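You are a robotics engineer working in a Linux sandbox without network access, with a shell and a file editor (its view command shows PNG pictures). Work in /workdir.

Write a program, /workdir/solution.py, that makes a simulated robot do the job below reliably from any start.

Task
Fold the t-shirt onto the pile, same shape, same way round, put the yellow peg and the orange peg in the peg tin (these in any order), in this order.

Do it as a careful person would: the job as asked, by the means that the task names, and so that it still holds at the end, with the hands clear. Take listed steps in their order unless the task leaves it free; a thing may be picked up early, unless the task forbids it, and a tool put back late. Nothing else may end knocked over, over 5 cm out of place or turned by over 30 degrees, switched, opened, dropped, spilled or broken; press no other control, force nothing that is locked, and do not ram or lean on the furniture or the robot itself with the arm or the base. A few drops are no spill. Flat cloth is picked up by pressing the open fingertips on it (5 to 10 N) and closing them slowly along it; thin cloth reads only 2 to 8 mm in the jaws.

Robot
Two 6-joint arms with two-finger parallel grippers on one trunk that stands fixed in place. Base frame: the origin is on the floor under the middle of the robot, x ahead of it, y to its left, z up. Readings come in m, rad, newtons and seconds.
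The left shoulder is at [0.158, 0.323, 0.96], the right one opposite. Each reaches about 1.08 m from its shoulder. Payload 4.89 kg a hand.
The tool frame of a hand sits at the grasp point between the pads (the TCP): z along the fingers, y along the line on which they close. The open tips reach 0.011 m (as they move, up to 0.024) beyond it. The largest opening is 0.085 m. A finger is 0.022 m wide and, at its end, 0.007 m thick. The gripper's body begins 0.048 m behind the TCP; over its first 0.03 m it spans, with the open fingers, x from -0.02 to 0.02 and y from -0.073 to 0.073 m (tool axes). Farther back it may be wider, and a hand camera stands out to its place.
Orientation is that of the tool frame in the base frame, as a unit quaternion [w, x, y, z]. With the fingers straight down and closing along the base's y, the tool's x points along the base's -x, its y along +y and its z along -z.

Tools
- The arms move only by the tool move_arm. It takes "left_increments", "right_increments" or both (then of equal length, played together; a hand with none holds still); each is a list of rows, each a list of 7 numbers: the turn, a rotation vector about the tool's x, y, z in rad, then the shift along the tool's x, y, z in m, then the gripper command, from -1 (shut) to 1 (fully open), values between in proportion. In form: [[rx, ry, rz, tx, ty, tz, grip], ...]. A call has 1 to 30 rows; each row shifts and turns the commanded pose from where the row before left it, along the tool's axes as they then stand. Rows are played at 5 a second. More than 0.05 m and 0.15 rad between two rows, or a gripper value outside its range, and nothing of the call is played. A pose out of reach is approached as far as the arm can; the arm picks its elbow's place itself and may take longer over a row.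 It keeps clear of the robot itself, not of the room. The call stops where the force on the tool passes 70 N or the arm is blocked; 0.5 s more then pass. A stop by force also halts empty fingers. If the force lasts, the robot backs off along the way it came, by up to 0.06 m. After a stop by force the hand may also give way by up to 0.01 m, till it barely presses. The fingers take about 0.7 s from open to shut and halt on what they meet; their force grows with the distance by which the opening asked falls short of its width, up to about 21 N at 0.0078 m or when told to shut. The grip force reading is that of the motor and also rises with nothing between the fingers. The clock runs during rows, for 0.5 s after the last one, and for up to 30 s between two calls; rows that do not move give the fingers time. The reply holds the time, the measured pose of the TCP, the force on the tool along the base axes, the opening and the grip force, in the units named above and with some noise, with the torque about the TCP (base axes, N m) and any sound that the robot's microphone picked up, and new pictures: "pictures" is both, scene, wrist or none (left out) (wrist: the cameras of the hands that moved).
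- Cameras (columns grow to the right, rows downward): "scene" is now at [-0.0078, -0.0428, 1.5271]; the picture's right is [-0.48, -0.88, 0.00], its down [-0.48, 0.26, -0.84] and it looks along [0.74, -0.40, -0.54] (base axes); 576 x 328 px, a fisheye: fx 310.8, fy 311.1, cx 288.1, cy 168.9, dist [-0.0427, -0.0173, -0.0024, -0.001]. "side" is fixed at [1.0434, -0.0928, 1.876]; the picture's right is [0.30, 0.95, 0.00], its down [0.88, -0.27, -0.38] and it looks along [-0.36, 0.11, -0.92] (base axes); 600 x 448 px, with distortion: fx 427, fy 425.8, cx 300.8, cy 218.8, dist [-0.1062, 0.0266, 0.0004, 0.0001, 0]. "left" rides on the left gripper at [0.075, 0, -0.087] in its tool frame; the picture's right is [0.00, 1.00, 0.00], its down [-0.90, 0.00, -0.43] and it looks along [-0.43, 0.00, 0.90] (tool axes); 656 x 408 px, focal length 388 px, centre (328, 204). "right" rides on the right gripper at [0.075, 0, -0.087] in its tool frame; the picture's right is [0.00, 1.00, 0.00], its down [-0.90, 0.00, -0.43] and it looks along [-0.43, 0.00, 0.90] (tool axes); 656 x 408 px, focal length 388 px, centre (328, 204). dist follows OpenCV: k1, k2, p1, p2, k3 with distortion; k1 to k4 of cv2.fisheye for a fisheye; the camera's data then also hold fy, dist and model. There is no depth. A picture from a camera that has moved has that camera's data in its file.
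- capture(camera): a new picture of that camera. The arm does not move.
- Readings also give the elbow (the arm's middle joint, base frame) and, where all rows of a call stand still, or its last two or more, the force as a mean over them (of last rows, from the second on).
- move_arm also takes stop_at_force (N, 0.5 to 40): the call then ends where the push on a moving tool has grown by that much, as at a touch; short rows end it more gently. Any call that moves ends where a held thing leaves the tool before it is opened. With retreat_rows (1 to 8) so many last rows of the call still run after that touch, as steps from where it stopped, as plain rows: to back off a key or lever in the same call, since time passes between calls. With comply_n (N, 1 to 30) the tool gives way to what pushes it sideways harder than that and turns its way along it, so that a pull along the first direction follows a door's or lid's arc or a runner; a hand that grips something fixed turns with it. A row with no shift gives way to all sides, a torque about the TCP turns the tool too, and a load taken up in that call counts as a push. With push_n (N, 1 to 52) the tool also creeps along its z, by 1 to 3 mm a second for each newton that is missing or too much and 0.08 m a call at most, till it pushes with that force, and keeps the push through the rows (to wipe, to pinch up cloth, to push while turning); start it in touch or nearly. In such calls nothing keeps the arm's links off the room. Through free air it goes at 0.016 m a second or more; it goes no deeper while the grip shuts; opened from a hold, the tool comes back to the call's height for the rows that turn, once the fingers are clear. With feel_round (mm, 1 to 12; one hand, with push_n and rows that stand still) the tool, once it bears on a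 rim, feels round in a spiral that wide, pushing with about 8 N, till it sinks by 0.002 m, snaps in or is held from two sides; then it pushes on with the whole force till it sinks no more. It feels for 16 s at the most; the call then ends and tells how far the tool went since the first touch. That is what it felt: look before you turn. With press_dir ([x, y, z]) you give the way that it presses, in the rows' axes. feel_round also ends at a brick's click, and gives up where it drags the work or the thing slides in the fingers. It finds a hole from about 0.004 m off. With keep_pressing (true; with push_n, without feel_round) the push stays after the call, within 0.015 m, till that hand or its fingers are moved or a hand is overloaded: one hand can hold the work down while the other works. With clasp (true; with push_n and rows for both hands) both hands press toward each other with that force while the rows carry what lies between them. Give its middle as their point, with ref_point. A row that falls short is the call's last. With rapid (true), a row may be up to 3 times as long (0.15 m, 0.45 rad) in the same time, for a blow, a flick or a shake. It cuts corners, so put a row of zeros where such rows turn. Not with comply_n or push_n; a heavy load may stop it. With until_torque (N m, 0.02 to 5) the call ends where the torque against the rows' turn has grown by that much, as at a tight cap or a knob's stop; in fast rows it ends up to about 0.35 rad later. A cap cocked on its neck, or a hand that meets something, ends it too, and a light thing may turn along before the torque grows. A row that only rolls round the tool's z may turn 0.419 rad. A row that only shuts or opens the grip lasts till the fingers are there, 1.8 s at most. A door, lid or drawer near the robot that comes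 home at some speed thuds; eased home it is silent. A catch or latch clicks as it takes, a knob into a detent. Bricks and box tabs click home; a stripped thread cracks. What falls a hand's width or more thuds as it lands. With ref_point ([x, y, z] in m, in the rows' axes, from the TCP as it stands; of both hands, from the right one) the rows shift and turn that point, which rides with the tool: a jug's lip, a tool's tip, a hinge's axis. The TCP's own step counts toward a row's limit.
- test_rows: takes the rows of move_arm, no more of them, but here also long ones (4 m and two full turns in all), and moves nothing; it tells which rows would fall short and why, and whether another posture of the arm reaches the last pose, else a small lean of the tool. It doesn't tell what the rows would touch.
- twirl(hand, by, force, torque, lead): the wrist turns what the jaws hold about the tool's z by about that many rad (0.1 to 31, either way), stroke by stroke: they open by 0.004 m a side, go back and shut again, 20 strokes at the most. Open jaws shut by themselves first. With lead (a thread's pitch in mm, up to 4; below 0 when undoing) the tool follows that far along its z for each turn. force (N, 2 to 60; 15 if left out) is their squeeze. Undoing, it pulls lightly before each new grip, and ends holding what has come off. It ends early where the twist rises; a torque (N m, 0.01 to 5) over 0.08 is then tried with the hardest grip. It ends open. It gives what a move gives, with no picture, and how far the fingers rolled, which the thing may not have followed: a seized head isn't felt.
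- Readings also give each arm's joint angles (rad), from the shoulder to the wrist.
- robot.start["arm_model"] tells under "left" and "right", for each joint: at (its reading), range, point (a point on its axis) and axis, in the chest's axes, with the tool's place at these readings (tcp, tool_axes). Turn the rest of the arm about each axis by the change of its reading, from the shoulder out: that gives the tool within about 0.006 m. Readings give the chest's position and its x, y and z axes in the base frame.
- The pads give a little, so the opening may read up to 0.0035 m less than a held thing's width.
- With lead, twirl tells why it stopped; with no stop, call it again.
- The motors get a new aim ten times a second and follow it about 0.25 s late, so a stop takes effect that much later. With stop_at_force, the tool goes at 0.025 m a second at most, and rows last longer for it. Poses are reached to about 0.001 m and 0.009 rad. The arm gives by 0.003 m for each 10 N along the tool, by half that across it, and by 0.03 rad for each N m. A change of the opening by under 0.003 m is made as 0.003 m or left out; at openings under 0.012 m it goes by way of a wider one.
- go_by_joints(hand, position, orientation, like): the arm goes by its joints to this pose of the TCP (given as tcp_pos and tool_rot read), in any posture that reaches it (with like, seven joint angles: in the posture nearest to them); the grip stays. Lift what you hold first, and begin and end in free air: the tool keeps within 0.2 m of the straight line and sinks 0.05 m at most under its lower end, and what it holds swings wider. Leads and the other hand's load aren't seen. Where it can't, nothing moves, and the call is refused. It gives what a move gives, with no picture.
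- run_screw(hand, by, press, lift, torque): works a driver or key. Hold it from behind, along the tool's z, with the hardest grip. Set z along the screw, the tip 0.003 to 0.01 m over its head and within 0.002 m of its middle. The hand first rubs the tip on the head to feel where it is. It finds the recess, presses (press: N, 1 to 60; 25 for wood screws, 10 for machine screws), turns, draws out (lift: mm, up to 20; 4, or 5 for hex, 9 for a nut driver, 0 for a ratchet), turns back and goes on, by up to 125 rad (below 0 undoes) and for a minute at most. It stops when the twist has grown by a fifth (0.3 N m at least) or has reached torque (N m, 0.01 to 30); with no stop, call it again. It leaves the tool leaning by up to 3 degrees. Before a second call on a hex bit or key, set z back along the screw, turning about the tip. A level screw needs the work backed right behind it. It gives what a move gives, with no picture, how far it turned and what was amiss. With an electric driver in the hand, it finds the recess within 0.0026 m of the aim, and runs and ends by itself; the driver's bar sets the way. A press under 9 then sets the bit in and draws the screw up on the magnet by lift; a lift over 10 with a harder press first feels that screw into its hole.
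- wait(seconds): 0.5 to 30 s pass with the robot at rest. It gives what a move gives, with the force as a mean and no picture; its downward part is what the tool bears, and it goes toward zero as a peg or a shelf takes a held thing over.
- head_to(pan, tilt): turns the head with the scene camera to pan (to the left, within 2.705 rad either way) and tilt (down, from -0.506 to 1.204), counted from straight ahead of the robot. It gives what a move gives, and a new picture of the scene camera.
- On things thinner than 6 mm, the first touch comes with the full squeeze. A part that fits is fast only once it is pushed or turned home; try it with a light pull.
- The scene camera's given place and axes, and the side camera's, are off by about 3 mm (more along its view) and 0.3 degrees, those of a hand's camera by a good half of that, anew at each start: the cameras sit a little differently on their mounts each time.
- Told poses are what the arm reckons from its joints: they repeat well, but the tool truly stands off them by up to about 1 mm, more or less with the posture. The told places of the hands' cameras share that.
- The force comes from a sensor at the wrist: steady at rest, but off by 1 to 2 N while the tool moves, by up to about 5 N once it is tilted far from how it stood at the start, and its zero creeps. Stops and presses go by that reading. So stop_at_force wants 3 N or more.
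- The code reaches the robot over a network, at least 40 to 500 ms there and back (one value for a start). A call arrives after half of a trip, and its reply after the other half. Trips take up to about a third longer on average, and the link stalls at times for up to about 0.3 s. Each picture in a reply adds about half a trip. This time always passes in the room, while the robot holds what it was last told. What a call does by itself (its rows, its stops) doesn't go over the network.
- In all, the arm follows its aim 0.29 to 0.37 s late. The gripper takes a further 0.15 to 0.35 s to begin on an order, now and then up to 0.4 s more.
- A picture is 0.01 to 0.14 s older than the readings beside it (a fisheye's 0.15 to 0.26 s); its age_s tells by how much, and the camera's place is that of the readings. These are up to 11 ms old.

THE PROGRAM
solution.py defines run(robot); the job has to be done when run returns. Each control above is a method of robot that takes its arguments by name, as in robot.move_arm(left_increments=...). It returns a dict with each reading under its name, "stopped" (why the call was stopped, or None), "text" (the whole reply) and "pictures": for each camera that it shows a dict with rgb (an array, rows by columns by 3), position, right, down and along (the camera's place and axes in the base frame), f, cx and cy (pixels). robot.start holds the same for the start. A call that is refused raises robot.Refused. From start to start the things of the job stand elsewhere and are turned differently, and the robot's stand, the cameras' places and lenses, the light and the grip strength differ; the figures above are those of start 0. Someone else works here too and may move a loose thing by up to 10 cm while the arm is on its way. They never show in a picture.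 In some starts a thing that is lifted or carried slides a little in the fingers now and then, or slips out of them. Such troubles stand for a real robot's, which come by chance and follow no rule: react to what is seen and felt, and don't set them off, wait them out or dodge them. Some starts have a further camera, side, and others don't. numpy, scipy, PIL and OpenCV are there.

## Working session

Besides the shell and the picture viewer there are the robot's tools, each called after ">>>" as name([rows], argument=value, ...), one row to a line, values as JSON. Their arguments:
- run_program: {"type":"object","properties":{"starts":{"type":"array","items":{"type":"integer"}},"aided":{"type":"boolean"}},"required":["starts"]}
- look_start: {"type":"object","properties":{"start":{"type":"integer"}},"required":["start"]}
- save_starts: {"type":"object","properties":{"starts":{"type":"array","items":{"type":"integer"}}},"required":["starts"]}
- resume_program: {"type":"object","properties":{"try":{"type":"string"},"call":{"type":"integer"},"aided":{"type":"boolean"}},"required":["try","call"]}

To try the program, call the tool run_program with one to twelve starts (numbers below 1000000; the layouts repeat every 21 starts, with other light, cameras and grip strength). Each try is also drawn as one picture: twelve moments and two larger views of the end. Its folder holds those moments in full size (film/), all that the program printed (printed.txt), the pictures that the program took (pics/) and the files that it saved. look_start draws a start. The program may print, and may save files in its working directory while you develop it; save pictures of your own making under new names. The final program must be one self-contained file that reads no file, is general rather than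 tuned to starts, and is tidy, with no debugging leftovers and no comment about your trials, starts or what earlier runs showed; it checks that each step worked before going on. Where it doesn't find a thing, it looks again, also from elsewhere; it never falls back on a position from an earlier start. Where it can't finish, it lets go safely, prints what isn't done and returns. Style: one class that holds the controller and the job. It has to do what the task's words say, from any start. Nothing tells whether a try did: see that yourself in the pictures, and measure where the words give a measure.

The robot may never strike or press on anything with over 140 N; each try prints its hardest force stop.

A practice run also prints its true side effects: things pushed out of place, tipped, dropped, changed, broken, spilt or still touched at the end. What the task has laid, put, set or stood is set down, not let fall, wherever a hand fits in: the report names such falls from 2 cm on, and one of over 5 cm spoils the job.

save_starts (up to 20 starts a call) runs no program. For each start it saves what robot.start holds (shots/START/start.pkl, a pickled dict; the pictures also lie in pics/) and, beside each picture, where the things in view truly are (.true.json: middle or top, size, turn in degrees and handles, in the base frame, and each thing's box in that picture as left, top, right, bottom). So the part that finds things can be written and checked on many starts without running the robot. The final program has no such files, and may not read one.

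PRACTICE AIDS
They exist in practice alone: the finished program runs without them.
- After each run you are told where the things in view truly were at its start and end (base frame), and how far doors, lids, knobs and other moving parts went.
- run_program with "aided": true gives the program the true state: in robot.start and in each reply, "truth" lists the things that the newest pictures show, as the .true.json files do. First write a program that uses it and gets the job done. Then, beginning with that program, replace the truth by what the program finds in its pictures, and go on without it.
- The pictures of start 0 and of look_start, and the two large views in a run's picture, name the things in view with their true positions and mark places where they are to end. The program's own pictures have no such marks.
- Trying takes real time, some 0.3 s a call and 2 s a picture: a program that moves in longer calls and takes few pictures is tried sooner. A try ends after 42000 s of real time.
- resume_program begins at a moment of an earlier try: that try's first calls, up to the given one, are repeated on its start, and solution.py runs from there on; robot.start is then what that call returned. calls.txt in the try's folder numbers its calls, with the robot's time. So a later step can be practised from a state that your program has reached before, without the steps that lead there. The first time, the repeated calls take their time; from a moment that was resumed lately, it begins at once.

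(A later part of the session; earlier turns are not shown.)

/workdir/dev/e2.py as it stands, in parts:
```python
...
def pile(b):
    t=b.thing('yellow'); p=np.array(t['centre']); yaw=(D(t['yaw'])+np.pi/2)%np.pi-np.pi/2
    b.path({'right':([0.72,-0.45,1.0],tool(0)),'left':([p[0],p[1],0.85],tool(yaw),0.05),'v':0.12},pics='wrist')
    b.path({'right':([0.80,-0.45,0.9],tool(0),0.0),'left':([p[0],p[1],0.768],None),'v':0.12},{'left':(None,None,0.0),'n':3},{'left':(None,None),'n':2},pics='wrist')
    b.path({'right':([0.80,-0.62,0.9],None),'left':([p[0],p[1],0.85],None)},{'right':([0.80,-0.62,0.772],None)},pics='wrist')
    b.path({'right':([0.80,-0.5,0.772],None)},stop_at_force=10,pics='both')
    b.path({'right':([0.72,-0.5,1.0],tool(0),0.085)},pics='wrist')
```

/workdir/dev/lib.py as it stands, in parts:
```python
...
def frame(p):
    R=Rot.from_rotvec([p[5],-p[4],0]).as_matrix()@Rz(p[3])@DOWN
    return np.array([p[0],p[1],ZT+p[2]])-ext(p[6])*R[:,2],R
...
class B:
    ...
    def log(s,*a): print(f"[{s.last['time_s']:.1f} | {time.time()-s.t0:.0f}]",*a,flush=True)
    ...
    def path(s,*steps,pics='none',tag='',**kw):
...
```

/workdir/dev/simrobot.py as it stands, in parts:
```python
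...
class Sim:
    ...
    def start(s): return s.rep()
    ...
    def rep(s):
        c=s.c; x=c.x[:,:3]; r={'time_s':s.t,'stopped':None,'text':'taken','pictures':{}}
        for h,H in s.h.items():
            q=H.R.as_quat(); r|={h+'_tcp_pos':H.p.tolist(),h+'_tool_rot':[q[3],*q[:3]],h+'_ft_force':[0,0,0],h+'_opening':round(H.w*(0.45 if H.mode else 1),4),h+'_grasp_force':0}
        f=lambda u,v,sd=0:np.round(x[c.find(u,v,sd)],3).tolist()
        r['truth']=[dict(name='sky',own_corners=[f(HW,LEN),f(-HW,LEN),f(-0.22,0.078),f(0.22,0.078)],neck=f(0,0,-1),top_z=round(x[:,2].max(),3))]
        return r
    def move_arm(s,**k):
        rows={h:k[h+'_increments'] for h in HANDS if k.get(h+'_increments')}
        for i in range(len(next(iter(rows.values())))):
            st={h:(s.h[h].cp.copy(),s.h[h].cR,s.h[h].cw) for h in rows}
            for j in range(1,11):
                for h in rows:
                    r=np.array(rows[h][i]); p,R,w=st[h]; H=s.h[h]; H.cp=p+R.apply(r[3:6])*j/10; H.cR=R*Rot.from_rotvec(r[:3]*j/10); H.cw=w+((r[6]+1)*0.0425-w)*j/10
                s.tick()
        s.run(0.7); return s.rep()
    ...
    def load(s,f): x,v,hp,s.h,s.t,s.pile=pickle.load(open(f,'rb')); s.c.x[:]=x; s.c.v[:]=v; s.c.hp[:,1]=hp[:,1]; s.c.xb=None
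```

View /workdir/v/s.png

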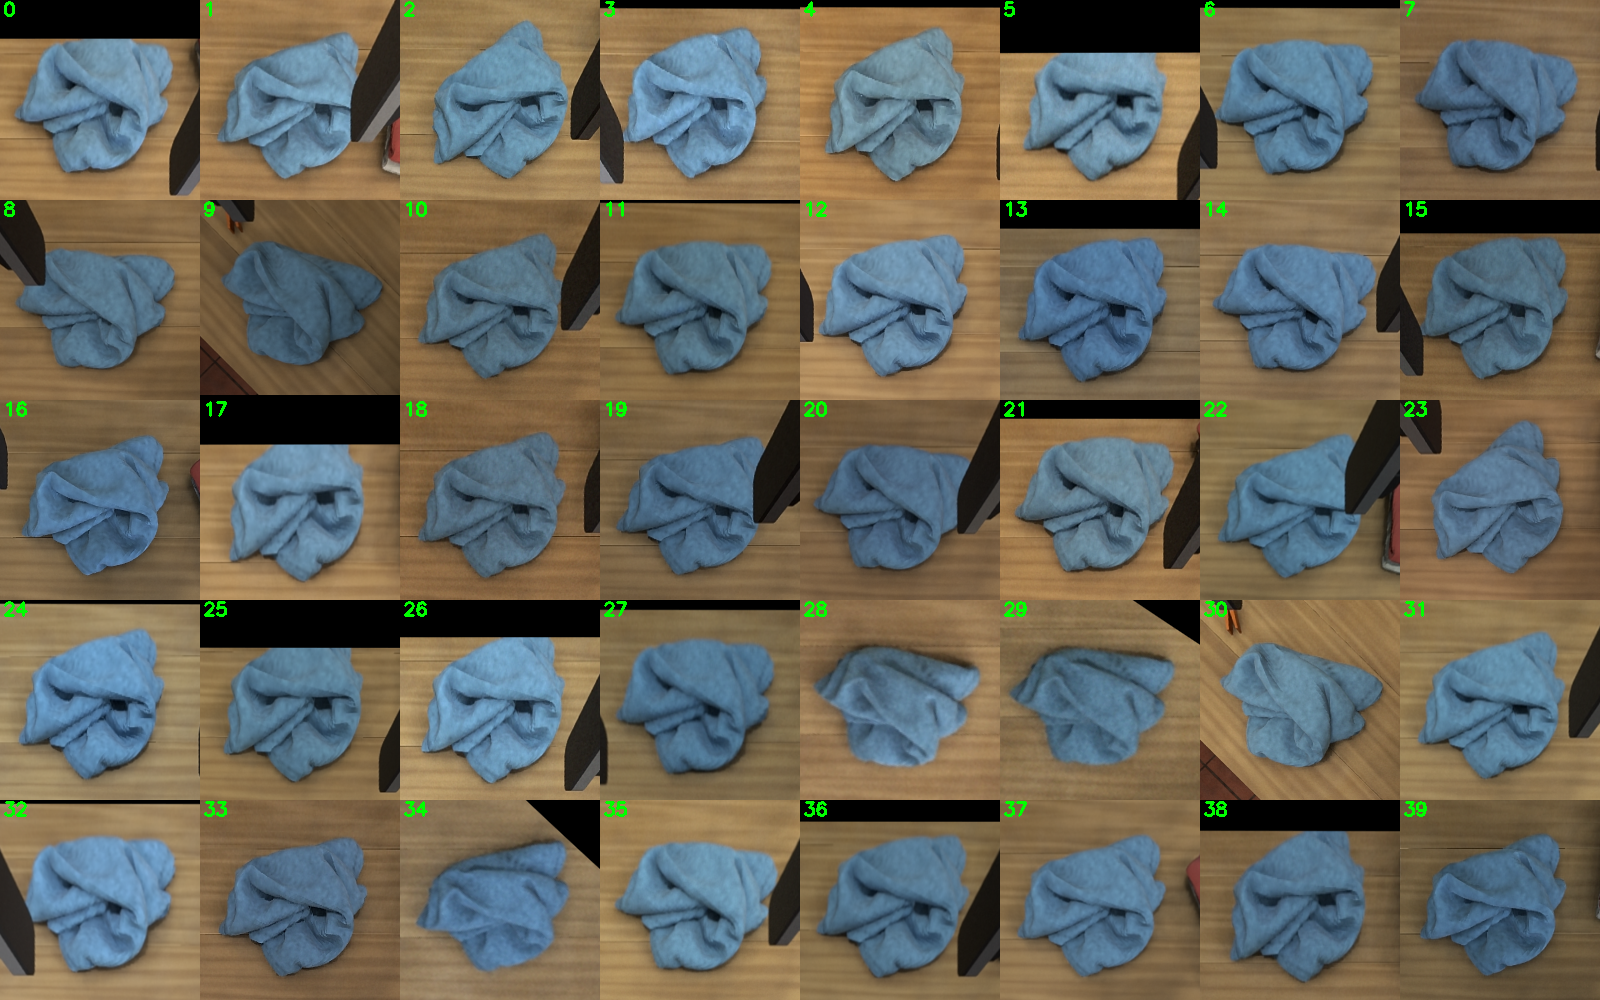

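```bash
cd /workdir; sed -n 200,330p dev/cloth.py; python - <<'E'
import pickle,numpy as np
for s in (0,9,13,15,17):
    d=pickle.load(open(f'shots/{s}/start.pkl','rb')); print(s,d['left_tcp_pos'],d['right_tcp_pos'],d['head pan, tilt'],d['left_tool_rot'],d['right_tool_rot'])
print(d['arm_model']['right']); print(d['text'][:900])
E
```

```text
            nn=bv[4*k]
            bv[4*k+1]+=bv[4*k+2]*dt
            w=bv[4*k+3]
            q=min(dot(bv[4*k+1]-x[i],nn),Y(w))
            j=bi[2*k+1]
            an[j]+=bv[4*k+2]*dt
            if q>0.0:
                d=an[j]-x[i]
                d-=nn*dot(d,nn)
                x[i]+=nn*q+d*min(X(w)*q/sqrt(dot(d,d)+1e-20),1.0)
            an[j]=x[i]
        for i in range(n): v[i]=(x[i]-xp[i])/dt
@K
def boxes(x:V,n:int,B:V,nbx:int,skip:I,bi:I,bv:V,an:V,R:float):
    m=0
    for b in range(nbx):
        o=B[8*b]
        hs=B[8*b+4]
        w=B[8*b+7]
        for i in range(n):
            d=x[i]-o
            l=vec(dot(d,B[8*b+1]),dot(d,B[8*b+2]),dot(d,B[8*b+3]))
            e=l-min(max(l,-hs),hs)
            q=dot(e,e)
            if q>(R+Z(w))*(R+Z(w)) or (b>=2 and skip[i]==1): continue
            if q<1e-14:
                g=hs-abs(l)
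                if X(g)<Y(g) and X(g)<Z(g): e=vec(X(l),0.0,0.0)
                elif Y(g)<Z(g): e=vec(0.0,Y(l),0.0)
                else: e=vec(0.0,0.0,Z(l))
                e=e/sqrt(dot(e,e)+1e-20)
                q=-min(min(X(g),Y(g)),Z(g))
            else:
                q=sqrt(q)
                e=e/q
            nn=B[8*b+1]*X(e)+B[8*b+2]*Y(e)+B[8*b+3]*Z(e)
            bv[4*m]=nn
            bv[4*m+1]=x[i]+nn*(Z(w)-q)
            bv[4*m+2]=B[8*b+5]+cross(B[8*b+6],d)
            bv[4*m+3]=w
            bi[2*m]=i
            bi[2*m+1]=m
            an[m]=x[i]
            m+=1
    return m
@K
def raster(p:V,T:I,nt:int,col:V,W:int,Hh:int,zb:F,out:V,ids:I):
    for t in range(nt):
        a=p[T[4*t]]
        b=p[T[4*t+1]]
        c=p[T[4*t+2]]
        ar=Z(cross(b-a,c-a))
        if abs(ar)<1e-9 or min(min(Z(a),Z(b)),Z(c))<0.01: continue
        lo=max(min(min(a,b),c),0.0)
        hi=min(max(max(a,b),c),vec(W-1,Hh-1,0.0))
        for y in range(int(Y(lo)),int(Y(hi))+1):
            for x in range(int(X(lo)),int(X(hi))+1):
                q=vec(x,y,0.0)
                u=Z(cross(b-q,c-q))/ar
                v=Z(cross(c-q,a-q))/ar
                w=1.0-u-v
                if min(min(u,v),w)>=0.0:
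                    z=Z(a*u+b*v+c*w)
                    if z<zb[y*W+x]:
                        zb[y*W+x]=z
                        out[y*W+x]=col[T[4*t]]*u+col[T[4*t+1]]*v+col[T[4*t+2]]*w
                        ids[y*W+x]=t
class Cloth:
    def __init__(s,ell=0.010,mu=0.8,mut=0.6,h=0.002,drag=0.3,fric=0.5,quad=0.,seam=0.0,ks=0.4,kc=0.005,L=0.0125):
        s.uv,s.side,s.T=mesh(L); s.n=n=len(s.uv); s.par=dict(mu=mu,mut=mut,h=h,drag=drag,fric=fric,quad=quad,ks=ks,kc=kc); s.L=L
        ed={}
        for t in s.T:
            for k in range(3): ed.setdefault((min(t[k],t[(k+1)%3]),max(t[k],t[(k+1)%3])),[]).append((t[k],t[(k+1)%3],t[(k+2)%3],t[3]))
        E=np.array(list(ed),np.int32); s.E=np.ascontiguousarray(E[np.random.default_rng(0).permutation(len(E))]); s.el=np.linalg.norm(s.uv[s.E[:,0]]-s.uv[s.E[:,1]],axis=1)
        ar=lambda a,b,c:abs(np.linalg.det([s.uv[b]-s.uv[a],s.uv[c]-s.uv[a]]))/2
        s.area=sum(ar(*t[:3]) for t in s.T); H=[];hp=[]
        for v in ed.values():
            if len(v)<2 or v[0][3]!=v[1][3] and not seam: continue
            a,b,c,_=v[0]; d=v[1][2]; H.append((a,b,c,d))
            hp.append((9.81*ell**3*n/s.area*np.sum((s.uv[a]-s.uv[b])**2)/(ar(a,b,c)+ar(a,b,d))*(1 if v[0][3]==v[1][3] else seam),0))
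        s.H=np.array(H,np.int32); s.hp=np.array(hp); s.x,s.v,s.xp,s.acc=(al((n,4)) for _ in range(4)); nt=len(s.T)
        s.cen=al((nt,4)); s.tn=al((4*nt,4)); s.head=np.zeros(32768,np.int32); s.nxt=np.zeros(nt,np.int32); s.pr=np.zeros(2*500000,np.int32)
        s.ci=np.zeros(4*80000,np.int32); s.cv=al((3*80000,4)); s.bi=np.zeros(2*10*n,np.int32); s.bv=al((40*n,4)); s.an=al((10*n,4)); s.skip=np.zeros(n,np.int32); s.xb=None; s.k=0
    def find(s,u,v,side=0): return int(np.argmin(np.linalg.norm(s.uv-[u,v],axis=1)+(s.side*side<0)))
    def flat(s,xy,a,up,z=0.7413):
        """collar top at xy, collar pointing along a; up=1: front up"""
        f=np.array([np.cos(a),np.sin(a)]); l=np.array([-f[1],f[0]])
        s.x[:,:2]=xy-s.uv[:,1:]*f+s.uv[:,:1]*l*up; s.x[:,2]=z+s.par['h']*(0.5+0.5*s.side*up); s.v[:]=0; s.xb=None
    def step(s,B,ai,av,dt=0.002,ns=8):
        p=s.par; nt=len(s.T); R=p['h']+0.002
        if s.xb is None or s.k%16==0 or s.k%2==0 and np.abs(s.x-s.xb).max()>0.006:
            s.np=broad(s.x,s.n,s.T,nt,s.cen,s.head,s.nxt,s.pr,s.L*0.72+0.006,500000); s.xb=s.x.copy()
        s.k+=1
        s.nc=narrow(s.x,s.T,nt,s.tn,s.pr,s.np,s.ci,s.cv,R,80000); nb=boxes(s.x,s.n,B,len(B)//8,s.skip,s.bi,s.bv,s.an,0.004)
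        for _ in range(2):
            forces(s.x,s.v,s.acc,s.n,s.T,nt,s.H,s.hp,len(s.H),p['drag']*0.6/0.15/6,0.001,p['fric'],0.15,p['quad'],dt/2)
            steps(s.x,s.v,s.xp,s.acc,s.an,s.n,s.E,s.el,len(s.E),s.ci,s.cv,s.nc,ai,av,len(ai),s.bi,s.bv,nb,ns//2,dt/ns,p['h'],p['mu'],p['ks'],p['kc'],1-0.5*dt/ns)
    def draw(s,proj,W,Hh,look):
        x=s.x[:,:3]; T=s.T; fn=np.cross(x[T[:,1]]-x[T[:,0]],x[T[:,2]]-x[T[:,0]]); fn/=np.linalg.norm(fn,axis=1,keepdims=True)+1e-12
        vn=np.zeros((s.n,3)); f2=fn*np.sign(fn@-np.array(look))[:,None]
        for k in range(3): np.add.at(vn,T[:,k],f2)
        vn/=np.linalg.norm(vn,axis=1,keepdims=True)+1e-12
        li=-np.array(look)+[0.35,0.45,0.3]; li/=np.linalg.norm(li); col=al((s.n,4)); col[:,:2]=s.uv; col[:,2]=0.35+0.65*np.clip(vn@li,0,1)
        p=al((s.n,4)); p[:,:3]=proj(x); zb=np.full(W*Hh,1e3); out=al((W*Hh,4)); ids=np.full(W*Hh,-1,np.int32)
        raster(p,T,len(T),col,W,Hh,zb,out,ids); out=out.reshape(Hh,W,4); ids=ids.reshape(Hh,W); zb=zb.reshape(Hh,W)
        front=T[ids,3]>0; im=np.where(front[...,None],[235,180,110.],[190,170,140.]); u,v=out[...,0],out[...,1]
        im[front&(np.hypot(u,v-0.15)<0.02)]=(60,200,240); im[np.hypot(u/0.058,v/np.where(front,0.058,0.027))<1]=(200,90,160); im[v>LEN-0.01]=(120,190,130); im[(abs(u)>HW+0.003)]*=[0.9,0.9,1.25]
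        im=im*out[...,2:3]; z=np.where(ids>=0,zb,zb[ids>=0].max()+0.01 if (ids>=0).any() else 1); im*=np.clip(1-60*np.maximum(z-cv2.GaussianBlur(z,(0,0),2.5),0),0.5,1)[...,None]
        return np.clip(im,0,255).astype(np.uint8),ids>=0,zb,ids
0 [0.4146, 0.586, 1.0097] [0.548, -0.2724, 1.0546] [-0.501, 0.574] [0.0, 0.002, 1.0, 0.0] [0.0, 0.0, 1.0, 0.0]
9 [0.5569, -0.0635, 1.0429] [0.493, -0.6238, 1.0687] [-0.606, 0.812] [0.0, -0.001, 1.0, -0.001] [0.0, 0.0, 1.0, -0.001]
13 [0.3701, 0.6579, 1.0311] [0.58, -0.1574, 1.0959] [0.134, 0.742] [0.0, 0.0, 1.0, 0.0] [-0.001, 0.0, 1.0, 0.0]
15 [0.4099, 0.5904, 1.0337] [0.6015, -0.3438, 1.0123] [-0.084, 0.733] [0.0, -0.001, 1.0, 0.001] [0.0, 0.0, 1.0, 0.0]
17 [0.6033, 0.2995, 1.0872] [0.544, -0.1377, 1.0793] [0.195, 0.728] [0.0, 0.0, 1.0, 0.0] [0.002, 0.0, 1.0, 0.0]
{'at': [0.28763, 0.1323, 0.0, 1.59279, 1.7284, 1.57254, 0.28711], 'range': [[-2.96706, 2.96706], [-1.65806, 1.95477], [0.0, 0.0], [0.03491, 2.86234], [-1.15192, 4.76475], [-2.96706, 2.96706], [-3.05433, 3.05433]], 'point': [[0.06, -0.42, 0.0], [0.0209, -0.2877, 0.0], [0.0209, -0.2877, 0.0], [0.1118, -0.3974, 0.4213], [0.4832, -0.2875, 0.361], [0.4472, -0.1657, 0.361], [0.5435, -0.1375, 0.2614]], 'axis': [[0.0, 0.0, 1.0], [-0.2836, 0.9589, 0.0], [0.0, 0.0, 0.0], [-0.2836, 0.9589, 0.0], [0.2836, -0.9589, 0.0], [-0.9589, -0.2836, -0.0033], [0.0037, -0.0007, -1.0]], 'slides': [False, False, False, False, False, False, False], 'tcp': [0.544, -0.1375, 0.1193], 'tool_axes': [[-1.0, -0.0004, -0.0037], [-0.0004, 1.0, -0.0007], [0.0037, -0.0007, -1.0]]}
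time_s: 0.0
left_tcp_pos: [0.6033, 0.2995, 1.0872]
left_tool_rot: [0.0, 0.0, 1.0, 0.0]
left_ft_force: [0.0, 0.0, 0.0]
left_wrist_torque: [0.0, 0.0, 0.0]
left_opening: 0.0851
left_grasp_force: 0.0
left_joint angles: [-0.026, 0.122, 0.0, 1.583, 1.705, 1.571, -0.026]
left_elbow: [0.112, 0.4141, 1.382]
right_tcp_pos: [0.544, -0.1377, 1.0793]
right_tool_rot: [0.002, 0.0, 1.0, 0.0]
right_ft_force: [0.0, 0.0, 0.0]
right_wrist_torque: [0.0, 0.0, 0.0]
right_opening: 0.0851
right_grasp_force: 0.0
right_joint angles: [0.288, 0.133, 0.0, 1.593, 1.728, 1.573, 0.288]
right_elbow: [0.1121, -0.3971, 1.381]
chest position: [-0.0, -0.0001, 0.96]
chest axes: [[1.0, -0.0002, 0.0], [0.0002, 1.0, 0.0], [0.0, 0.0, 1.0]]
head pan, tilt: [0.195, 0.728]
```

```bash
mkdir -p /workdir/src; cd /workdir; cat > src/main.py <<'E'
"""Fold a crumpled t-shirt onto its pile, then put two pegs in the peg tin.

Places are complex numbers in the table's frame: the real part is the depth from
the table's near edge, the imaginary part runs to the left along that edge.
Heights are counted from the table top.
"""
from collections import namedtuple

import cv2
import numpy as np
from scipy.spatial.transform import Rotation

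# A pose of the fingertips. `lean` is the way the fingers point, as long as their angle from upright.
Pose = namedtuple("Pose", "at height yaw lean width")
Place = namedtuple("Place", "at yaw")

HANDS = ("left", "right")
SIDE = {"left": 1, "right": -1}
DEG = np.pi / 180
DOWN = np.diag([-1.0, 1.0, -1.0])
FULL_OPENING = 0.085
USUAL_TABLE_HEIGHT = 0.74
UPRIGHT_REACH = 0.915
CORNERS = np.array([1 + 1j, -1 + 1j, -1 - 1j, 1 - 1j])
PEGS = ("yellow peg", "orange peg")

# Colours as (log red/green, log blue/green), counted from the colour of the table's wood.
COLOURS = {
    "wood": lambda r, b: (abs(r) < 0.11) & (abs(b) < 0.13),
    "shirt": lambda r, b: (b - r > 0.8) & (b > 0.3),
    "print": lambda r, b: (b < 0.05) & (r > -0.3),
    "pile": lambda r, b: (r > 0.22) & (b > 0.14),
    "tin": lambda r, b: (r < -0.36) & (b < 0.2),
    "yellow peg": lambda r, b: (b < -0.2) & (r < 0.13) & (r > -0.2),
    "orange peg": lambda r, b: (r > 0.16) & (b < -0.06),
}
# The height at which a thing's outline is seen, and the least and greatest area of that outline.
OUTLINES = {
    "shirt": (0.006, 0.012, 0.2),
    "pile": (0.04, 0.028, 0.07),
    "tin": (0.036, 0.008, 0.026),
    "yellow peg": (0.011, 0.0003, 0.004),
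    "orange peg": (0.011, 0.0003, 0.004),
}


class LaundryRobot:
    def __init__(self, robot):
        self.robot = robot
        self.readings = dict(robot.start)
        self.table_z = USUAL_TABLE_HEIGHT
        self.origin, self.inward = 0j, 1 + 0j
        self.table_ends = (-1.5, 1.5)
        self.places = {}
        self.aim = {}
        self.read_aims()

    # ------------------------------------------------------------------ geometry

    @staticmethod
    def unit(angle):
        return np.exp(1j * angle)

    @staticmethod
    def wrap(angle, about=0.0, period=2 * np.pi):
        return about + (angle - about + period / 2) % period - period / 2

    @staticmethod
    def tip_length(width):
        """How far the fingertips reach beyond the TCP at this opening."""
        return np.sqrt(0.0572 ** 2 - max(width / 2 - 0.005, 0) ** 2) - 0.0332

    @staticmethod
    def distance_to_line(points, start, end):
        along = np.clip(((points - start) / (end - start + 1e-9)).real, 0, 1)
        return abs(points - start - along * (end - start))

    @staticmethod
    def rectangle(points):
        """The smallest rectangle round the points: its Place (yaw along its length) and size."""
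        (x, y), (a, b), angle = cv2.minAreaRect(np.c_[points.real, points.imag].astype(np.float32))
        return Place(complex(x, y), angle * DEG + (a < b) * np.pi / 2), complex(max(a, b), min(a, b))

    def to_base(self, at, height):
        flat = self.origin + np.asarray(at) * self.inward
        return np.stack([flat.real, flat.imag, np.broadcast_to(self.table_z + height, flat.shape)], -1)

    def to_table(self, point):
        return (complex(point[0], point[1]) - self.origin) / self.inward

    def shoulder(self, hand):
        return self.to_table(self.robot.start["arm_model"][hand]["point"][0])

    def heading(self, hand, at):
        return np.angle(at - self.shoulder(hand))

    def tool_frame(self, pose):
        """The TCP and the tool's axes in the base frame."""
        lean = pose.lean * self.inward
        axes = (Rotation.from_rotvec([lean.imag, -lean.real, 0])
                * Rotation.from_rotvec([0, 0, pose.yaw + np.angle(self.inward)])).as_matrix() @ DOWN
        return self.to_base(pose.at, pose.height) - self.tip_length(pose.width) * axes[:, 2], axes

    def measured_pose(self, hand, width, about):
        w, x, y, z = self.readings[hand + "_tool_rot"]
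        axes = Rotation.from_quat([x, y, z, w]).as_matrix()
        tip = np.array(self.readings[hand + "_tcp_pos"]) + self.tip_length(width) * axes[:, 2]
        lean = np.arccos(np.clip(-axes[2, 2], -1, 1)) * self.unit(np.arctan2(axes[1, 2], axes[0, 2]))
        upright = Rotation.from_rotvec([-lean.imag, lean.real, 0]).as_matrix() @ axes @ DOWN
        yaw = np.arctan2(upright[1, 0], upright[0, 0]) - np.angle(self.inward)
        return Pose(self.to_table(tip), tip[2] - self.table_z, self.wrap(yaw, about), lean / self.inward, width)

    def spare_reach(self, hand, pose):
        """How much farther the arm could stretch in this pose."""
        tcp, axes = self.tool_frame(pose)
        shoulder = np.add(self.robot.start["arm_model"][hand]["point"][0], self.robot.start["chest position"])
        wrist = tcp - 0.242 * axes[:, 2] - shoulder
        pan = np.arctan2(wrist[1], wrist[0]) + SIDE[hand] * np.arcsin(min(0.134 / np.hypot(*wrist[:2]), 1))
        across = np.array([-np.sin(pan), np.cos(pan), 0])
        link = np.cross(axes[:, 2], across)
        return 0.817 - np.linalg.norm(wrist - 0.1 * link / np.linalg.norm(link) + SIDE[hand] * 0.134 * across)

    def in_reach(self, hand, pose):
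        """The pose, leaned away from the shoulder as far as the arm needs to get there."""
        step = 2 * DEG * self.unit(self.heading(hand, pose.at))
        while self.spare_reach(hand, pose) < 0.01 and abs(pose.lean) < 75 * DEG:
            pose = pose._replace(lean=pose.lean + step)
        return pose

    def grip_pose(self, hand, at, yaw, width, play=0.0, most_lean=42):
        """A pose with both fingertips level, as upright and as near this yaw as reach allows, or None."""
        heading = self.heading(hand, at)
        turns = np.arange(-play, play + 1, 5)
        options = sorted(((lean, turn) for lean in range(0, most_lean + 1, 3) for turn in turns),
                         key=lambda option: option[0] + 0.7 * abs(option[1]))
        for lean, turn in options:
            way = self.wrap(yaw + turn * DEG, heading, np.pi)
            pose = Pose(at, 0.0, way, lean * DEG * self.unit(way), width)
            if self.spare_reach(hand, pose) > 0.01:
                return pose
        return None

    # ------------------------------------------------------------------ motion

    def call(self, control, **arguments):
        reply = getattr(self.robot, control)(**arguments)
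        self.readings.update(reply)
        return reply

    def read_aims(self):
        for hand in HANDS:
            width = min(self.readings[hand + "_opening"], FULL_OPENING)
            self.aim[hand] = self.measured_pose(hand, width, 0.0)

    def force(self, hand):
        return np.array(self.readings[hand + "_ft_force"])

    def opening(self, hand):
        return self.readings[hand + "_opening"]

    def move(self, *steps, **options):
        """Play the steps and return the last reply.

        A step maps hands to poses; "stride" is its longest row (m), "rows" their least number.
        """
        hands = [hand for hand in HANDS if any(hand in step for step in steps)]
        rows = {hand: [] for hand in hands}
        for step in steps:
            goals = {hand: step.get(hand, self.aim[hand]) for hand in hands}
            stride, count = step.get("stride", 0.048), step.get("rows", 1)
            for hand, goal in goals.items():
                start = self.aim[hand]
                shift = np.linalg.norm(self.tool_frame(goal)[0] - self.tool_frame(start)[0])
                turn = np.hypot(goal.yaw - start.yaw, abs(goal.lean - start.lean))
                count = max(count, int(np.ceil(max(shift / stride, turn / (2.9 * max(stride, 0.048))))))
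            for hand, goal in goals.items():
                rows[hand] += self.rows_between(self.aim[hand], goal, count)
                self.aim[hand] = goal
        for first in range(0, len(rows[hands[0]]), 30):
            part = {hand + "_increments": rows[hand][first:first + 30] for hand in hands}
            table = np.concatenate(list(part.values()))
            rapid = (np.linalg.norm(table[:, :3], axis=1).max() > 0.149
                     or np.linalg.norm(table[:, 3:6], axis=1).max() > 0.0499)
            reply = self.call("move_arm", **part, **options, **({"rapid": True} if rapid else {}))
            if reply["stopped"]:
                break
        for hand in hands:
            aim = self.aim[hand]
            miss = np.linalg.norm(self.tool_frame(aim)[0] - self.readings[hand + "_tcp_pos"])
            if reply["stopped"] or miss > 0.012:
                self.aim[hand] = self.measured_pose(hand, aim.width, aim.yaw)
        return reply

    def rows_between(self, start, goal, count):
        rows = []
        tcp, axes = self.tool_frame(start)
        for index in range(1, count + 1):
            pose = Pose(*(a + (b - a) * index / count for a, b in zip(start, goal)))
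            next_tcp, next_axes = self.tool_frame(pose)
            row = [*Rotation.from_matrix(axes.T @ next_axes).as_rotvec(), *(axes.T @ (next_tcp - tcp)),
                   np.clip(2 * pose.width / FULL_OPENING - 1, -1, 1)]
            rows.append([float(value) for value in row])
            tcp, axes = next_tcp, next_axes
        return rows

    def raised(self, hand, pose, height):
        return self.in_reach(hand, pose._replace(height=height))

    def rest_pose(self, hand):
        return Pose(self.shoulder(hand) + 0.4, 0.3, 0.0, 0j, FULL_OPENING)

    def travel(self, goals, clearance=0.12):
        """Steps that take hands to these poses, up and over whatever lies on the table."""
        up = {hand: self.raised(hand, self.aim[hand], clearance)
              for hand in goals if self.aim[hand].height < clearance - 0.01}
        over = {hand: self.raised(hand, goal, max(goal.height, clearance)) for hand, goal in goals.items()}
        steps = [{**up, "stride": 0.07}] if up else []
        steps.append({**over, "stride": 0.12})
        if any(goal.height < clearance for goal in goals.values()):
            steps.append({**goals, "stride": 0.06})
        return steps

    def with_other_resting(self, hand, pose):
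        return {**{other: self.rest_pose(other) for other in HANDS}, hand: pose}

    def touch(self, hand, at, expected):
        """Feel for the height of a surface."""
        pose = self.in_reach(hand, Pose(at, expected + 0.03, self.heading(hand, at), 0j, 0.0))
        self.move(*self.travel(self.with_other_resting(hand, pose), expected + 0.12), {"rows": 2})
        if not self.move({hand: pose._replace(height=expected - 0.04)}, stop_at_force=5)["stopped"]:
            raise RuntimeError("felt no surface where one was expected")
        return self.aim[hand].height - 0.011 * np.sin(abs(pose.lean))

    # ------------------------------------------------------------------ vision

    @staticmethod
    def project(camera, points):
        ray = (points - camera["position"]) @ np.array([camera["right"], camera["down"], camera["along"]]).T
        flat = (ray[..., 0] + 1j * ray[..., 1]) / np.maximum(ray[..., 2], 1e-3)
        if camera.get("model") == "fisheye":
            angle = np.minimum(np.arctan(abs(flat)), 1.3)
            flat = flat / (abs(flat) + 1e-9) * angle * np.polyval([*camera["dist"][::-1], 1], angle ** 2)
        return (camera["f"] * flat.real + camera["cx"],
                camera.get("fy", camera["f"]) * flat.imag + camera["cy"])

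    @staticmethod
    def tints(picture):
        """Log red/green, log blue/green and log brightness of each pixel, counted from the wood's."""
        logs = np.log(cv2.GaussianBlur(picture["rgb"].astype(np.float32), (0, 0), 0.6) + 4)
        tints = np.dstack([logs[..., 0] - logs[..., 1], logs[..., 2] - logs[..., 1], logs[..., 1]])
        warm = (tints[..., 0] > 0.05) & (tints[..., 0] < 0.42) & (tints[..., 1] < -0.24) & (tints[..., 2] > 3.7)
        return tints - (np.median(tints[warm], axis=0) if warm.sum() > 500 else np.float32([0.22, -0.38, 4.6]))

    def top_view(self, picture, centre, half, height, step):
        """A grid of places round the centre, and the tints that the picture shows there at this height."""
        if "tints" not in picture:
            picture["tints"] = self.tints(picture)
        ticks = np.arange(-half, half, step)
        grid = centre + ticks[:, None] + 1j * ticks[None, :]
        columns, rows = self.project(picture, self.to_base(grid, height))
        return grid, cv2.remap(picture["tints"], columns.astype(np.float32), rows.astype(np.float32),
                               cv2.INTER_LINEAR, borderValue=(0, 0, -9))

    @staticmethod
    def coloured(view, name, darkest=-1.7):
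        return COLOURS[name](view[..., 0], view[..., 1]) & (view[..., 2] > darkest)

    @staticmethod
    def morph(mask, operation, size):
        kernel = cv2.getStructuringElement(cv2.MORPH_ELLIPSE, (size, size))
        return cv2.morphologyEx(mask.astype(np.uint8), operation, kernel) > 0

    @staticmethod
    def patches(mask):
        """The mask's patches with their holes filled, largest first."""
        contours, _ = cv2.findContours(mask.astype(np.uint8), cv2.RETR_EXTERNAL, cv2.CHAIN_APPROX_NONE)
        return [cv2.drawContours(np.zeros(mask.shape, np.uint8), [contour], 0, 1, -1) > 0
                for contour in sorted(contours, key=cv2.contourArea, reverse=True)[:6]]

    def on_table(self, at, margin=0.0):
        return ((at.real > margin) & (at.real < 0.7 - margin)
                & (at.imag > self.table_ends[0] + margin) & (at.imag < self.table_ends[1] - margin))

    def outline(self, picture, name, centre, half, step):
        """The places that a thing covers, if the picture shows all of it."""
        height, least, most = OUTLINES[name]
        grid, view = self.top_view(picture, centre, half, height, step)
        mask = self.morph(self.coloured(view, name) & self.on_table(grid, -0.004), cv2.MORPH_CLOSE, 5)
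        hidden = view[..., 2] < -1.25
        hidden[[0, -1], :] = hidden[:, [0, -1]] = True
        for patch in self.patches(self.morph(mask, cv2.MORPH_OPEN, 3)):
            if not least < patch.sum() * step ** 2 < most:
                continue
            inner, outer = (self.morph(patch, cv2.MORPH_DILATE, 2 * int(gap / step) + 1) for gap in (0.008, 0.018))
            ring = outer & ~inner & self.on_table(grid)
            if self.coloured(view, "wood")[ring].mean() > 0.45 and hidden[ring].mean() < 0.08:
                return grid[patch]
        return None

    def scene_picture(self, pan):
        return self.call("head_to", pan=float(pan), tilt=0.72)["pictures"]["scene"]

    def look_at(self, hand, at, height, before=()):
        """A picture of this place from a hand's camera."""
        way = self.heading(hand, at)
        pose = Pose(at + (0.075 - 0.3 * (height + 0.1)) * self.unit(way), height, way, 0j, FULL_OPENING)
        while self.spare_reach(hand, pose) < 0.01:
            pose = pose._replace(at=pose.at - 0.01 * self.unit(way))
        steps = self.travel(self.with_other_resting(hand, pose))
        self.move(*before, *steps, {"rows": 1})
        return self.call("capture", camera=hand)["pictures"][hand]

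    def nearer_hand(self, *places):
        return min(HANDS, key=lambda hand: max(abs(at - self.shoulder(hand)) for at in places))

    def find_table(self, picture):
        """Set the table's frame from the straight edge of wood that faces the robot."""
        grid, view = self.top_view(picture, self.to_table((0.6, 0)), 1.2, 0.0, 0.005)
        wood = self.morph(self.coloured(view, "wood", -0.75), cv2.MORPH_CLOSE, 3)
        tops = self.patches(self.morph(wood, cv2.MORPH_OPEN, 15))
        if not tops or tops[0].sum() < 8000:
            return False
        rim = self.origin + grid[tops[0] & ~self.morph(tops[0], cv2.MORPH_ERODE, 3)] * self.inward

        def edge_points(angle):
            depth = (rim / self.unit(angle)).real
            return rim[abs(depth - np.percentile(depth, 4)) < 0.007]

        rough = max(np.arange(-60, 60, 0.5) * DEG, key=lambda angle: len(edge_points(angle)))
        edge = edge_points(rough) / self.unit(rough)
        self.inward = self.unit(rough - np.arctan(np.polyfit(edge.imag, edge.real, 1)[0]))
        self.origin = np.median((edge_points(rough) / self.inward).real) * self.inward
        top = (rim - self.origin) / self.inward
        self.table_ends = tuple(np.percentile(top.imag[top.real < 0.45], [0.5, 99.5]))
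        self.read_aims()
        return True

    def search(self, name):
        """Look over the table, with the head and then with the hands, for where a thing roughly is."""
        self.move(*self.travel({hand: self.rest_pose(hand) for hand in HANDS}))
        middle = 0.3 + 1j * np.mean(self.table_ends)
        facing = np.angle(self.inward)
        views = [lambda pan=pan: self.scene_picture(facing + pan) for pan in (0, -0.45, 0.45)]
        views += [lambda at=at: self.look_at(self.nearer_hand(at), at, 0.42)
                  for at in 0.2 + 1j * np.linspace(self.table_ends[0] + 0.2, self.table_ends[1] - 0.2, 5)]
        for view in views:
            points = self.outline(view(), name, middle, 0.9, 0.003)
            if points is not None:
                return points.mean()
        raise RuntimeError(f"the {name} is nowhere to be seen")

    def survey(self):
        """Find the table and, roughly, everything on it."""
        if not (self.find_table(dict(self.robot.start["pictures"]["scene"]))
                or any(self.find_table(self.scene_picture(pan)) for pan in (0, -0.7, 0.7))):
            raise RuntimeError("the table is nowhere to be seen")
        self.move(*self.travel({hand: self.rest_pose(hand) for hand in HANDS}))
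        picture = self.scene_picture(np.angle(self.inward))
        self.find_table(picture)
        for name in OUTLINES:
            points = self.outline(picture, name, 0.3 + 1j * np.mean(self.table_ends), 0.9, 0.003)
            self.places[name] = self.search(name) if points is None else points.mean()

    def inspect(self, name, hand=None):
        """Look at a thing from close by and return its outline."""
        large = name in ("shirt", "pile")
        for attempt in range(4):
            if attempt == 2:
                self.places[name] = self.search(name)
            at = self.places[name]
            height = (0.3 if large else 0.16) + 0.13 * (attempt % 2)
            picture = self.look_at(hand or self.nearer_hand(at), at, height)
            points = self.outline(picture, name, at, 0.36 if large else 0.22, 0.0015 if large else 0.001)
            if points is not None:
                self.places[name] = points.mean()
                return points
        raise RuntimeError(f"found no clear view of the {name}")

    # ------------------------------------------------------------------ pegs and tin

    def peg_place(self, name):
        points = self.inspect(name)
        middle = points.mean()
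        yaw = np.angle(((points - middle) ** 2).sum()) / 2
        along = ((points - middle) / self.unit(yaw)).real
        return Place(middle + (along.max() + along.min()) / 2 * self.unit(yaw), yaw)

    def tin_place(self):
        return self.rectangle(self.inspect("tin"))

    def carry(self, hand, grip, goal, lift, opening):
        """Grip a thing, carry it to the goal and set it down; tell whether it stayed in the hand."""
        self.move(*self.travel({hand: grip._replace(height=grip.height + 0.05)}), {hand: grip})
        self.move({hand: grip._replace(width=0.0), "rows": 3}, {"rows": 2})
        grip, goal = self.aim[hand], goal._replace(width=0.0)
        held = self.opening(hand) > 0.0012
        if held:
            reply = self.move({hand: grip._replace(height=grip.height + lift)},
                              {hand: goal._replace(height=goal.height + lift), "stride": 0.04},
                              {hand: goal._replace(height=goal.height + min(lift, 0.02))})
            held = not reply["stopped"] and self.opening(hand) > 0.0012
        if held:
            self.move({hand: goal._replace(height=goal.height - 0.001)}, stop_at_force=4)
        self.move({hand: self.aim[hand]._replace(width=opening), "rows": 2}, {"rows": 2},
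                  {hand: self.raised(hand, self.aim[hand]._replace(width=opening), 0.09)})
        return held

    def move_peg(self, name, peg, goal, floor=0.0):
        """Take a peg to a Place; a goal without a yaw keeps the peg's own."""
        hand = self.nearer_hand(peg.at, goal.at)
        grip = self.grip_pose(hand, peg.at, peg.yaw, 0.045, play=35)
        if grip is None:
            raise RuntimeError(f"the {name} is out of reach")
        skew = abs(self.wrap(grip.yaw - peg.yaw, 0, np.pi))
        grip = grip._replace(height=0.004 + 0.011 * np.sin(abs(grip.lean)), width=0.042 + 0.04 * skew)
        yaw = grip.yaw if goal.yaw is None else self.wrap(goal.yaw, self.heading(hand, goal.at), np.pi)
        down = Pose(goal.at, grip.height + floor, yaw, abs(grip.lean) * self.unit(yaw), 0.0)
        if self.carry(hand, grip, self.in_reach(hand, down), 0.065, 0.027):
            self.places[name] = goal.at
            return True
        self.places[name] = self.aim[hand].at
        return False

    def slide_tin(self, goal):
        """Hold the tin by its rim and move it, just clear of the table, to a Place."""
        for _ in range(4):
            tin, size = self.tin_place()
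            turn = self.wrap(goal.yaw - tin.yaw, 0, np.pi)
            if abs(tin.at - goal.at) < 0.015 and abs(turn) < 10 * DEG:
                return
            hand = self.nearer_hand(tin.at, goal.at)
            options = []
            for wall in range(4):
                way = self.unit(tin.yaw + wall * np.pi / 2)
                rim = way * ((size.imag if wall % 2 else size.real) / 2 - 0.004)
                yaw = self.wrap(np.angle(way) + np.pi / 2, self.heading(hand, tin.at), np.pi)
                for lean in np.arange(0, 36, 5) * DEG:
                    grip = Pose(tin.at + rim, 0.018, yaw, lean * self.unit(yaw), 0.04)
                    down = Pose(goal.at + rim * self.unit(turn), 0.018, yaw + turn,
                                lean * self.unit(yaw + turn), 0.0)
                    spare = min(self.spare_reach(hand, grip), self.spare_reach(hand, down))
                    options.append((lean + abs(rim) + 100 * max(0.01 - spare, 0), grip, down))
            _, grip, down = min(options, key=lambda option: option[0])
            held = self.carry(hand, grip, down, 0.005, 0.04)
            self.places["tin"] = goal.at if held else self.aim[hand].at
        raise RuntimeError("the tin would not go where it should")

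    def free_spot(self, start, radius, allowed):
        """The handiest place for a thing of this size among those that the test allows."""
        spots = (np.arange(0, 0.6, 0.01)[:, None] + 1j * np.arange(-1.2, 1.2, 0.01)).ravel()
        spots = spots[self.on_table(spots, radius + 0.015) & allowed(spots)]
        if not len(spots):
            raise RuntimeError("there is no free place on the table")
        stretch = np.min([np.maximum(abs(spots - self.shoulder(hand)), abs(start - self.shoulder(hand)) - 0.1)
                          for hand in HANDS], axis=0)
        return spots[np.argmin(abs(spots - start) + 6 * np.maximum(stretch - UPRIGHT_REACH, 0))]

    def clear_of_work(self, at):
        """How far places are from the strip of table on which the shirt and the pile will move."""
        return np.maximum(at.real - 0.35, at.imag - self.shirt_line - 0.23)

    def make_room(self):
        """Move the pegs and the tin out of the way, as far as they are in it."""
        self.tin_home, _ = self.tin_place()
        home = parking = self.tin_home.at
        if self.clear_of_work(home) < 0.05:
            parking = self.free_spot(home, 0.07, lambda at: self.clear_of_work(at) > 0.055)
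        for name, other in zip(PEGS, PEGS[::-1]):
            def room(at):
                return np.minimum(self.clear_of_work(at) - 0.03, self.distance_to_line(at, home, parking) - 0.125)

            for _ in range(3):
                at = self.places[name]
                if self.clear_of_work(at) > 0.02 and (parking == home or room(at) > -0.015):
                    break
                peg = self.peg_place(name)
                spot = self.free_spot(peg.at, 0.035, lambda at: (room(at) > 0) & (abs(at - self.places[other]) > 0.1))
                self.move_peg(name, peg, Place(spot, 0.0))
        if parking != home:
            deep = parking.real - 0.35 > parking.imag - self.shirt_line - 0.23
            self.slide_tin(Place(parking, np.pi / 2 if deep else 0.0))

    def put_pegs_in_tin(self):
        for name, side in zip(PEGS, (1, -1)):
            for _ in range(5):
                peg = self.peg_place(name)
                tin, size = self.tin_place()
                inside = (peg.at - tin.at) / self.unit(tin.yaw)
                if abs(inside.real) < size.real / 2 - 0.015 and abs(inside.imag) < size.imag / 2 - 0.005:
                    break
                hand = self.nearer_hand(peg.at, tin.at)
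                if abs(peg.at - self.shoulder(hand)) > UPRIGHT_REACH + 0.07:
                    spot = self.free_spot(peg.at, 0.05, lambda at: np.min(
                        [abs(at - self.places[thing]) - (0.22 if thing in ("shirt", "pile") else 0.13)
                         for thing in OUTLINES if thing != name], axis=0) > 0)
                    self.move_peg(name, peg, Place(spot, None))
                    continue
                goal = tin.at + side * (0.018 + 0.014j) * self.unit(self.wrap(tin.yaw, self.tin_home.yaw, np.pi))
                self.move_peg(name, peg, Place(goal, tin.yaw), floor=0.004)
            else:
                raise RuntimeError(f"the {name} is not in the tin")

    # ------------------------------------------------------------------ the pile

    def measure_pile(self):
        """Find the pile's size, its height and the end at which its collar lies."""
        points = self.inspect("pile")
        (at, yaw), self.pile_size = self.rectangle(points)
        local = (points - at) / self.unit(yaw)
        middle = local.real[abs(local.imag) < 0.02]
        notch_ahead = self.pile_size.real / 2 - middle.max() > self.pile_size.real / 2 + middle.min()
        self.pile = self.pile_home = Place(at, self.wrap(yaw + (0 if notch_ahead else np.pi)))
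        self.pile_height = self.touch("right", at - 0.04 * self.unit(self.pile.yaw), 0.04)

    def see_pile(self, loaded):
        """Where the pile is now, with or without the shirt on it."""
        if loaded:
            self.places["shirt"] = self.pile.at
            at, yaw = self.packet_place()
            yaw = self.wrap(yaw - self.packet_offset.yaw, self.pile.yaw, np.pi / 2)
            at -= self.packet_offset.at * self.unit(yaw)
        else:
            self.places["pile"] = self.pile.at
            (at, yaw), _ = self.rectangle(self.inspect("pile"))
            yaw = self.wrap(yaw, self.pile.yaw, np.pi)
        self.pile = Place(at, yaw)
        self.places["pile"] = at

    def push_contact(self, start, goal):
        """For pushes along arcs between Places: the way to push in the pile's frame, the point
        of its side to push on, and how hard such a push is to keep steady (above 1: too hard)."""
        turn = goal.yaw - start.yaw
        way = (goal.at - start.at) * self.unit(-start.yaw - turn / 2) / np.sinc(turn / 2 / np.pi)
        feet = 0.42 * (CORNERS.real * self.pile_size.real + 1j * CORNERS.imag * self.pile_size.imag)
        friction = self.unit(np.angle(way[..., None] + 1j * turn[..., None] * feet))
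        moment = (np.conj(feet) * friction).imag.sum(-1)
        quarter = np.round(np.angle(friction.sum(-1)) / (np.pi / 2))
        normal = self.unit(quarter * np.pi / 2)
        force = friction.sum(-1) / normal + 1e-6
        depth = np.where(quarter % 2, self.pile_size.imag, self.pile_size.real) / 2
        span = (self.pile_size.real + self.pile_size.imag) / 2 - depth
        offset = -(moment + depth * force.imag) / force.real
        difficulty = np.maximum(abs(np.angle(force)) / (24 * DEG), abs(offset) / (span - 0.04))
        return normal, (1j * np.clip(offset, 0.05 - span, span - 0.05) - depth) * normal, difficulty

    def along_arc(self, start, goal, part):
        turn = goal.yaw - start.yaw
        bend = self.unit((part - 1) * turn / 2) * np.sinc(part * turn / 2 / np.pi) / np.sinc(turn / 2 / np.pi)
        return Place(start.at + (goal.at - start.at) * part * bend, start.yaw + part * turn)

    def push_cost(self, start, goal, loaded, left_limit):
        normal, contact, difficulty = self.push_contact(start, goal)
        cost = 1 + abs(goal.at - start.at) + difficulty ** 2 + 50 * np.maximum(difficulty - 1, 0)
        for part in (0.0, 0.33, 0.67, 1.0):
            at, yaw = self.along_arc(start, goal, part)
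            tip, way = at + (contact - 0.03 * normal) * self.unit(yaw), normal * self.unit(yaw)
            stretch = np.min([abs(tip - 0.266 * np.sin(lean * DEG) * way - self.shoulder("right"))
                              for lean in ((15, 30) if loaded else (-25, 0, 30))], axis=0)
            cost = cost + 100 * np.maximum(stretch - UPRIGHT_REACH, 0)
            if part:
                width = (abs(np.sin(yaw)) * self.pile_size.real + abs(np.cos(yaw)) * self.pile_size.imag) / 2
                cost = cost + 100 * np.maximum(np.max([0.075 - at.real, at.real - 0.3, at.imag + width - left_limit,
                                                       self.table_ends[0] + 0.1 - at.imag], axis=0), 0)
        return cost

    def next_push(self, goal, loaded, left_limit):
        """The end of the first push on the easiest way of up to three pushes to the goal."""
        random = np.random.default_rng(0)
        start = self.pile
        lateral, yaws = (start.at.imag, goal.at.imag), (start.yaw, goal.yaw)
        at = np.r_[start.at, goal.at, random.uniform(0.08, 0.28, 350)
                   + 1j * random.uniform(min(lateral) - 0.15, max(lateral) + 0.08, 350)]
        yaw = np.r_[yaws, random.uniform(min(yaws) - 0.4, max(yaws) + 0.4, 350)]
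        cost = self.push_cost(Place(at[:, None], yaw[:, None]), Place(at[None, :], yaw[None, :]), loaded, left_limit)
        np.fill_diagonal(cost, 0)
        to_goal = (cost + cost[:, 1]).min(axis=1)
        best = 1 + np.argmin((cost[0] + to_goal)[1:])
        return Place(at[best], yaw[best])

    def push_pile(self, goal, loaded):
        """Push the lowest garment along an arc with the right hand's open fingers."""
        normal, contact, _ = self.push_contact(Place(*map(np.array, self.pile)), Place(*map(np.array, goal)))
        parts = np.linspace(0, 1, 2 + int((abs(goal.at - self.pile.at) + 0.1 * abs(goal.yaw - self.pile.yaw)) / 0.03))
        track = [self.along_arc(self.pile, goal, part) for part in parts]
        middle = track[len(track) // 2]
        twist = self.wrap(middle.yaw + np.angle(normal), self.heading("right", middle.at), np.pi) - middle.yaw

        def pusher(place, gap, height=0.009):
            way = normal * self.unit(place.yaw)
            poses = [Pose(place.at + contact * self.unit(place.yaw) - (gap + 0.011) * way, height,
                          place.yaw + twist, lean * DEG * way, 0.07) for lean in (25, 15, 30, 5, -5, -15, -25)]
            return next((pose for pose in poses if self.spare_reach("right", pose) > 0.008),
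                        max(poses, key=lambda pose: self.spare_reach("right", pose)))

        self.move(*self.travel({"right": pusher(track[0], 0.025)}, 0.13), {"rows": 1})
        self.move(*({"right": pusher(place, 0.0)} for place in track), {"rows": 1}, {"right": pusher(goal, 0.025)})
        self.pile = goal

    def slide_pile(self, goal, loaded, left_limit):
        for attempt in range(7):
            slack = 1 + 0.4 * max(attempt - 2, 0)
            if abs(self.pile.at - goal.at) < 0.016 * slack and abs(self.pile.yaw - goal.yaw) < 7 * DEG * slack:
                return
            self.push_pile(self.next_push(goal, loaded, left_limit), loaded)
            self.see_pile(loaded)
        raise RuntimeError("the pile would not go where it should")

    def plan_work(self):
        """Choose where the pile will stand, as far right as the left hand can work, and the shirt will lie."""
        line = 0.5
        while max(abs(complex(depth, line + side) - self.shoulder("left"))
                  for depth, side in ((0.18, 0.075), (-0.01, -0.12))) < 0.985:
            line -= 0.005
        self.pile_spot = Place(complex(0.11, line), -np.pi / 2)
        self.shirt_line = line + 0.32

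    # ------------------------------------------------------------------ the shirt

    def pinch(self, grips, floor=0.0):
        """Press the open fingertips on the cloth and close them; return the hands that hold some."""
        def at(height, closed=False):
            return {hand: pose._replace(height=floor + height + 0.011 * np.sin(abs(pose.lean)),
                                        width=0.0 if closed else pose.width) for hand, pose in grips.items()}

        self.move(*self.travel(at(0.05), floor + 0.1), at(0.008), {**at(-0.0005), "rows": 2},
                  {**at(-0.0005, True), "rows": 4}, {"rows": 3})
        return [hand for hand in grips if self.opening(hand) > 0.0012]

    def let_go(self, away, opening=0.035):
        """Open the hands and draw them off the cloth, each by its shift."""
        opened = {hand: self.aim[hand]._replace(width=opening, height=self.aim[hand].height + 0.003) for hand in away}
        self.move({**opened, "rows": 2}, {"rows": 1},
                  {hand: self.raised(hand, pose._replace(at=pose.at + away[hand]), pose.height + 0.07)
                   for hand, pose in opened.items()})

    def spread_shirt(self):
        """Lift the heap by the two ends of its longest span and lay it out toward the table's edge."""
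        points = self.inspect("shirt")
        way = max(self.unit(np.arange(0, 180, 2) * DEG), key=lambda way: np.ptp((points / way).real))
        along = (points / way).real
        ends = {"left": points[along > along.max() - 0.031].mean(), "right": points[along < along.min() + 0.031].mean()}
        grips = {hand: self.grip_pose(hand, ends[hand], np.angle(way) + twist * DEG, 0.05, play=40)
                 for hand, twist in (("left", 160), ("right", 70))}
        if None in grips.values():
            raise RuntimeError("the shirt is out of reach")
        self.pinch(grips)

        def hang(depth, height, slope):
            return {hand: self.in_reach(hand, Pose(complex(depth, self.shirt_line + side * 0.13),
                                                   height - side * slope, -side * 70 * DEG,
                                                   40 * DEG * self.unit(-side * 70 * DEG), 0.0))
                    for hand, side in SIDE.items()}

        self.move({**{hand: self.raised(hand, self.aim[hand], 0.15) for hand in HANDS}, "stride": 0.08},
                  {**hang(0.2, 0.44, 0.016), "stride": 0.08}, {"rows": 1},
                  hang(0.31, 0.35, 0.016), hang(0.09, 0.125, 0.008), hang(0.03, 0.025, 0))
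        self.let_go({hand: -0.02 + 0.05j * side for hand, side in SIDE.items()}, 0.04)
        self.places["shirt"] = complex(0.14, self.shirt_line)

    def waist(self):
        """The ends of the line on which the spread shirt is to be folded in half."""
        at = self.places["shirt"]
        picture = self.look_at(self.nearer_hand(at), at, 0.36)
        grid, view = self.top_view(picture, at, 0.33, 0.004, 0.0015)
        cloth = self.patches(self.morph(self.coloured(view, "shirt") & (grid.real > -0.01), cv2.MORPH_CLOSE, 7))[0]
        points = grid[cloth]
        lateral = np.median(points.imag[points.real > 0.1]) + np.arange(-0.1, 0.101, 0.01)
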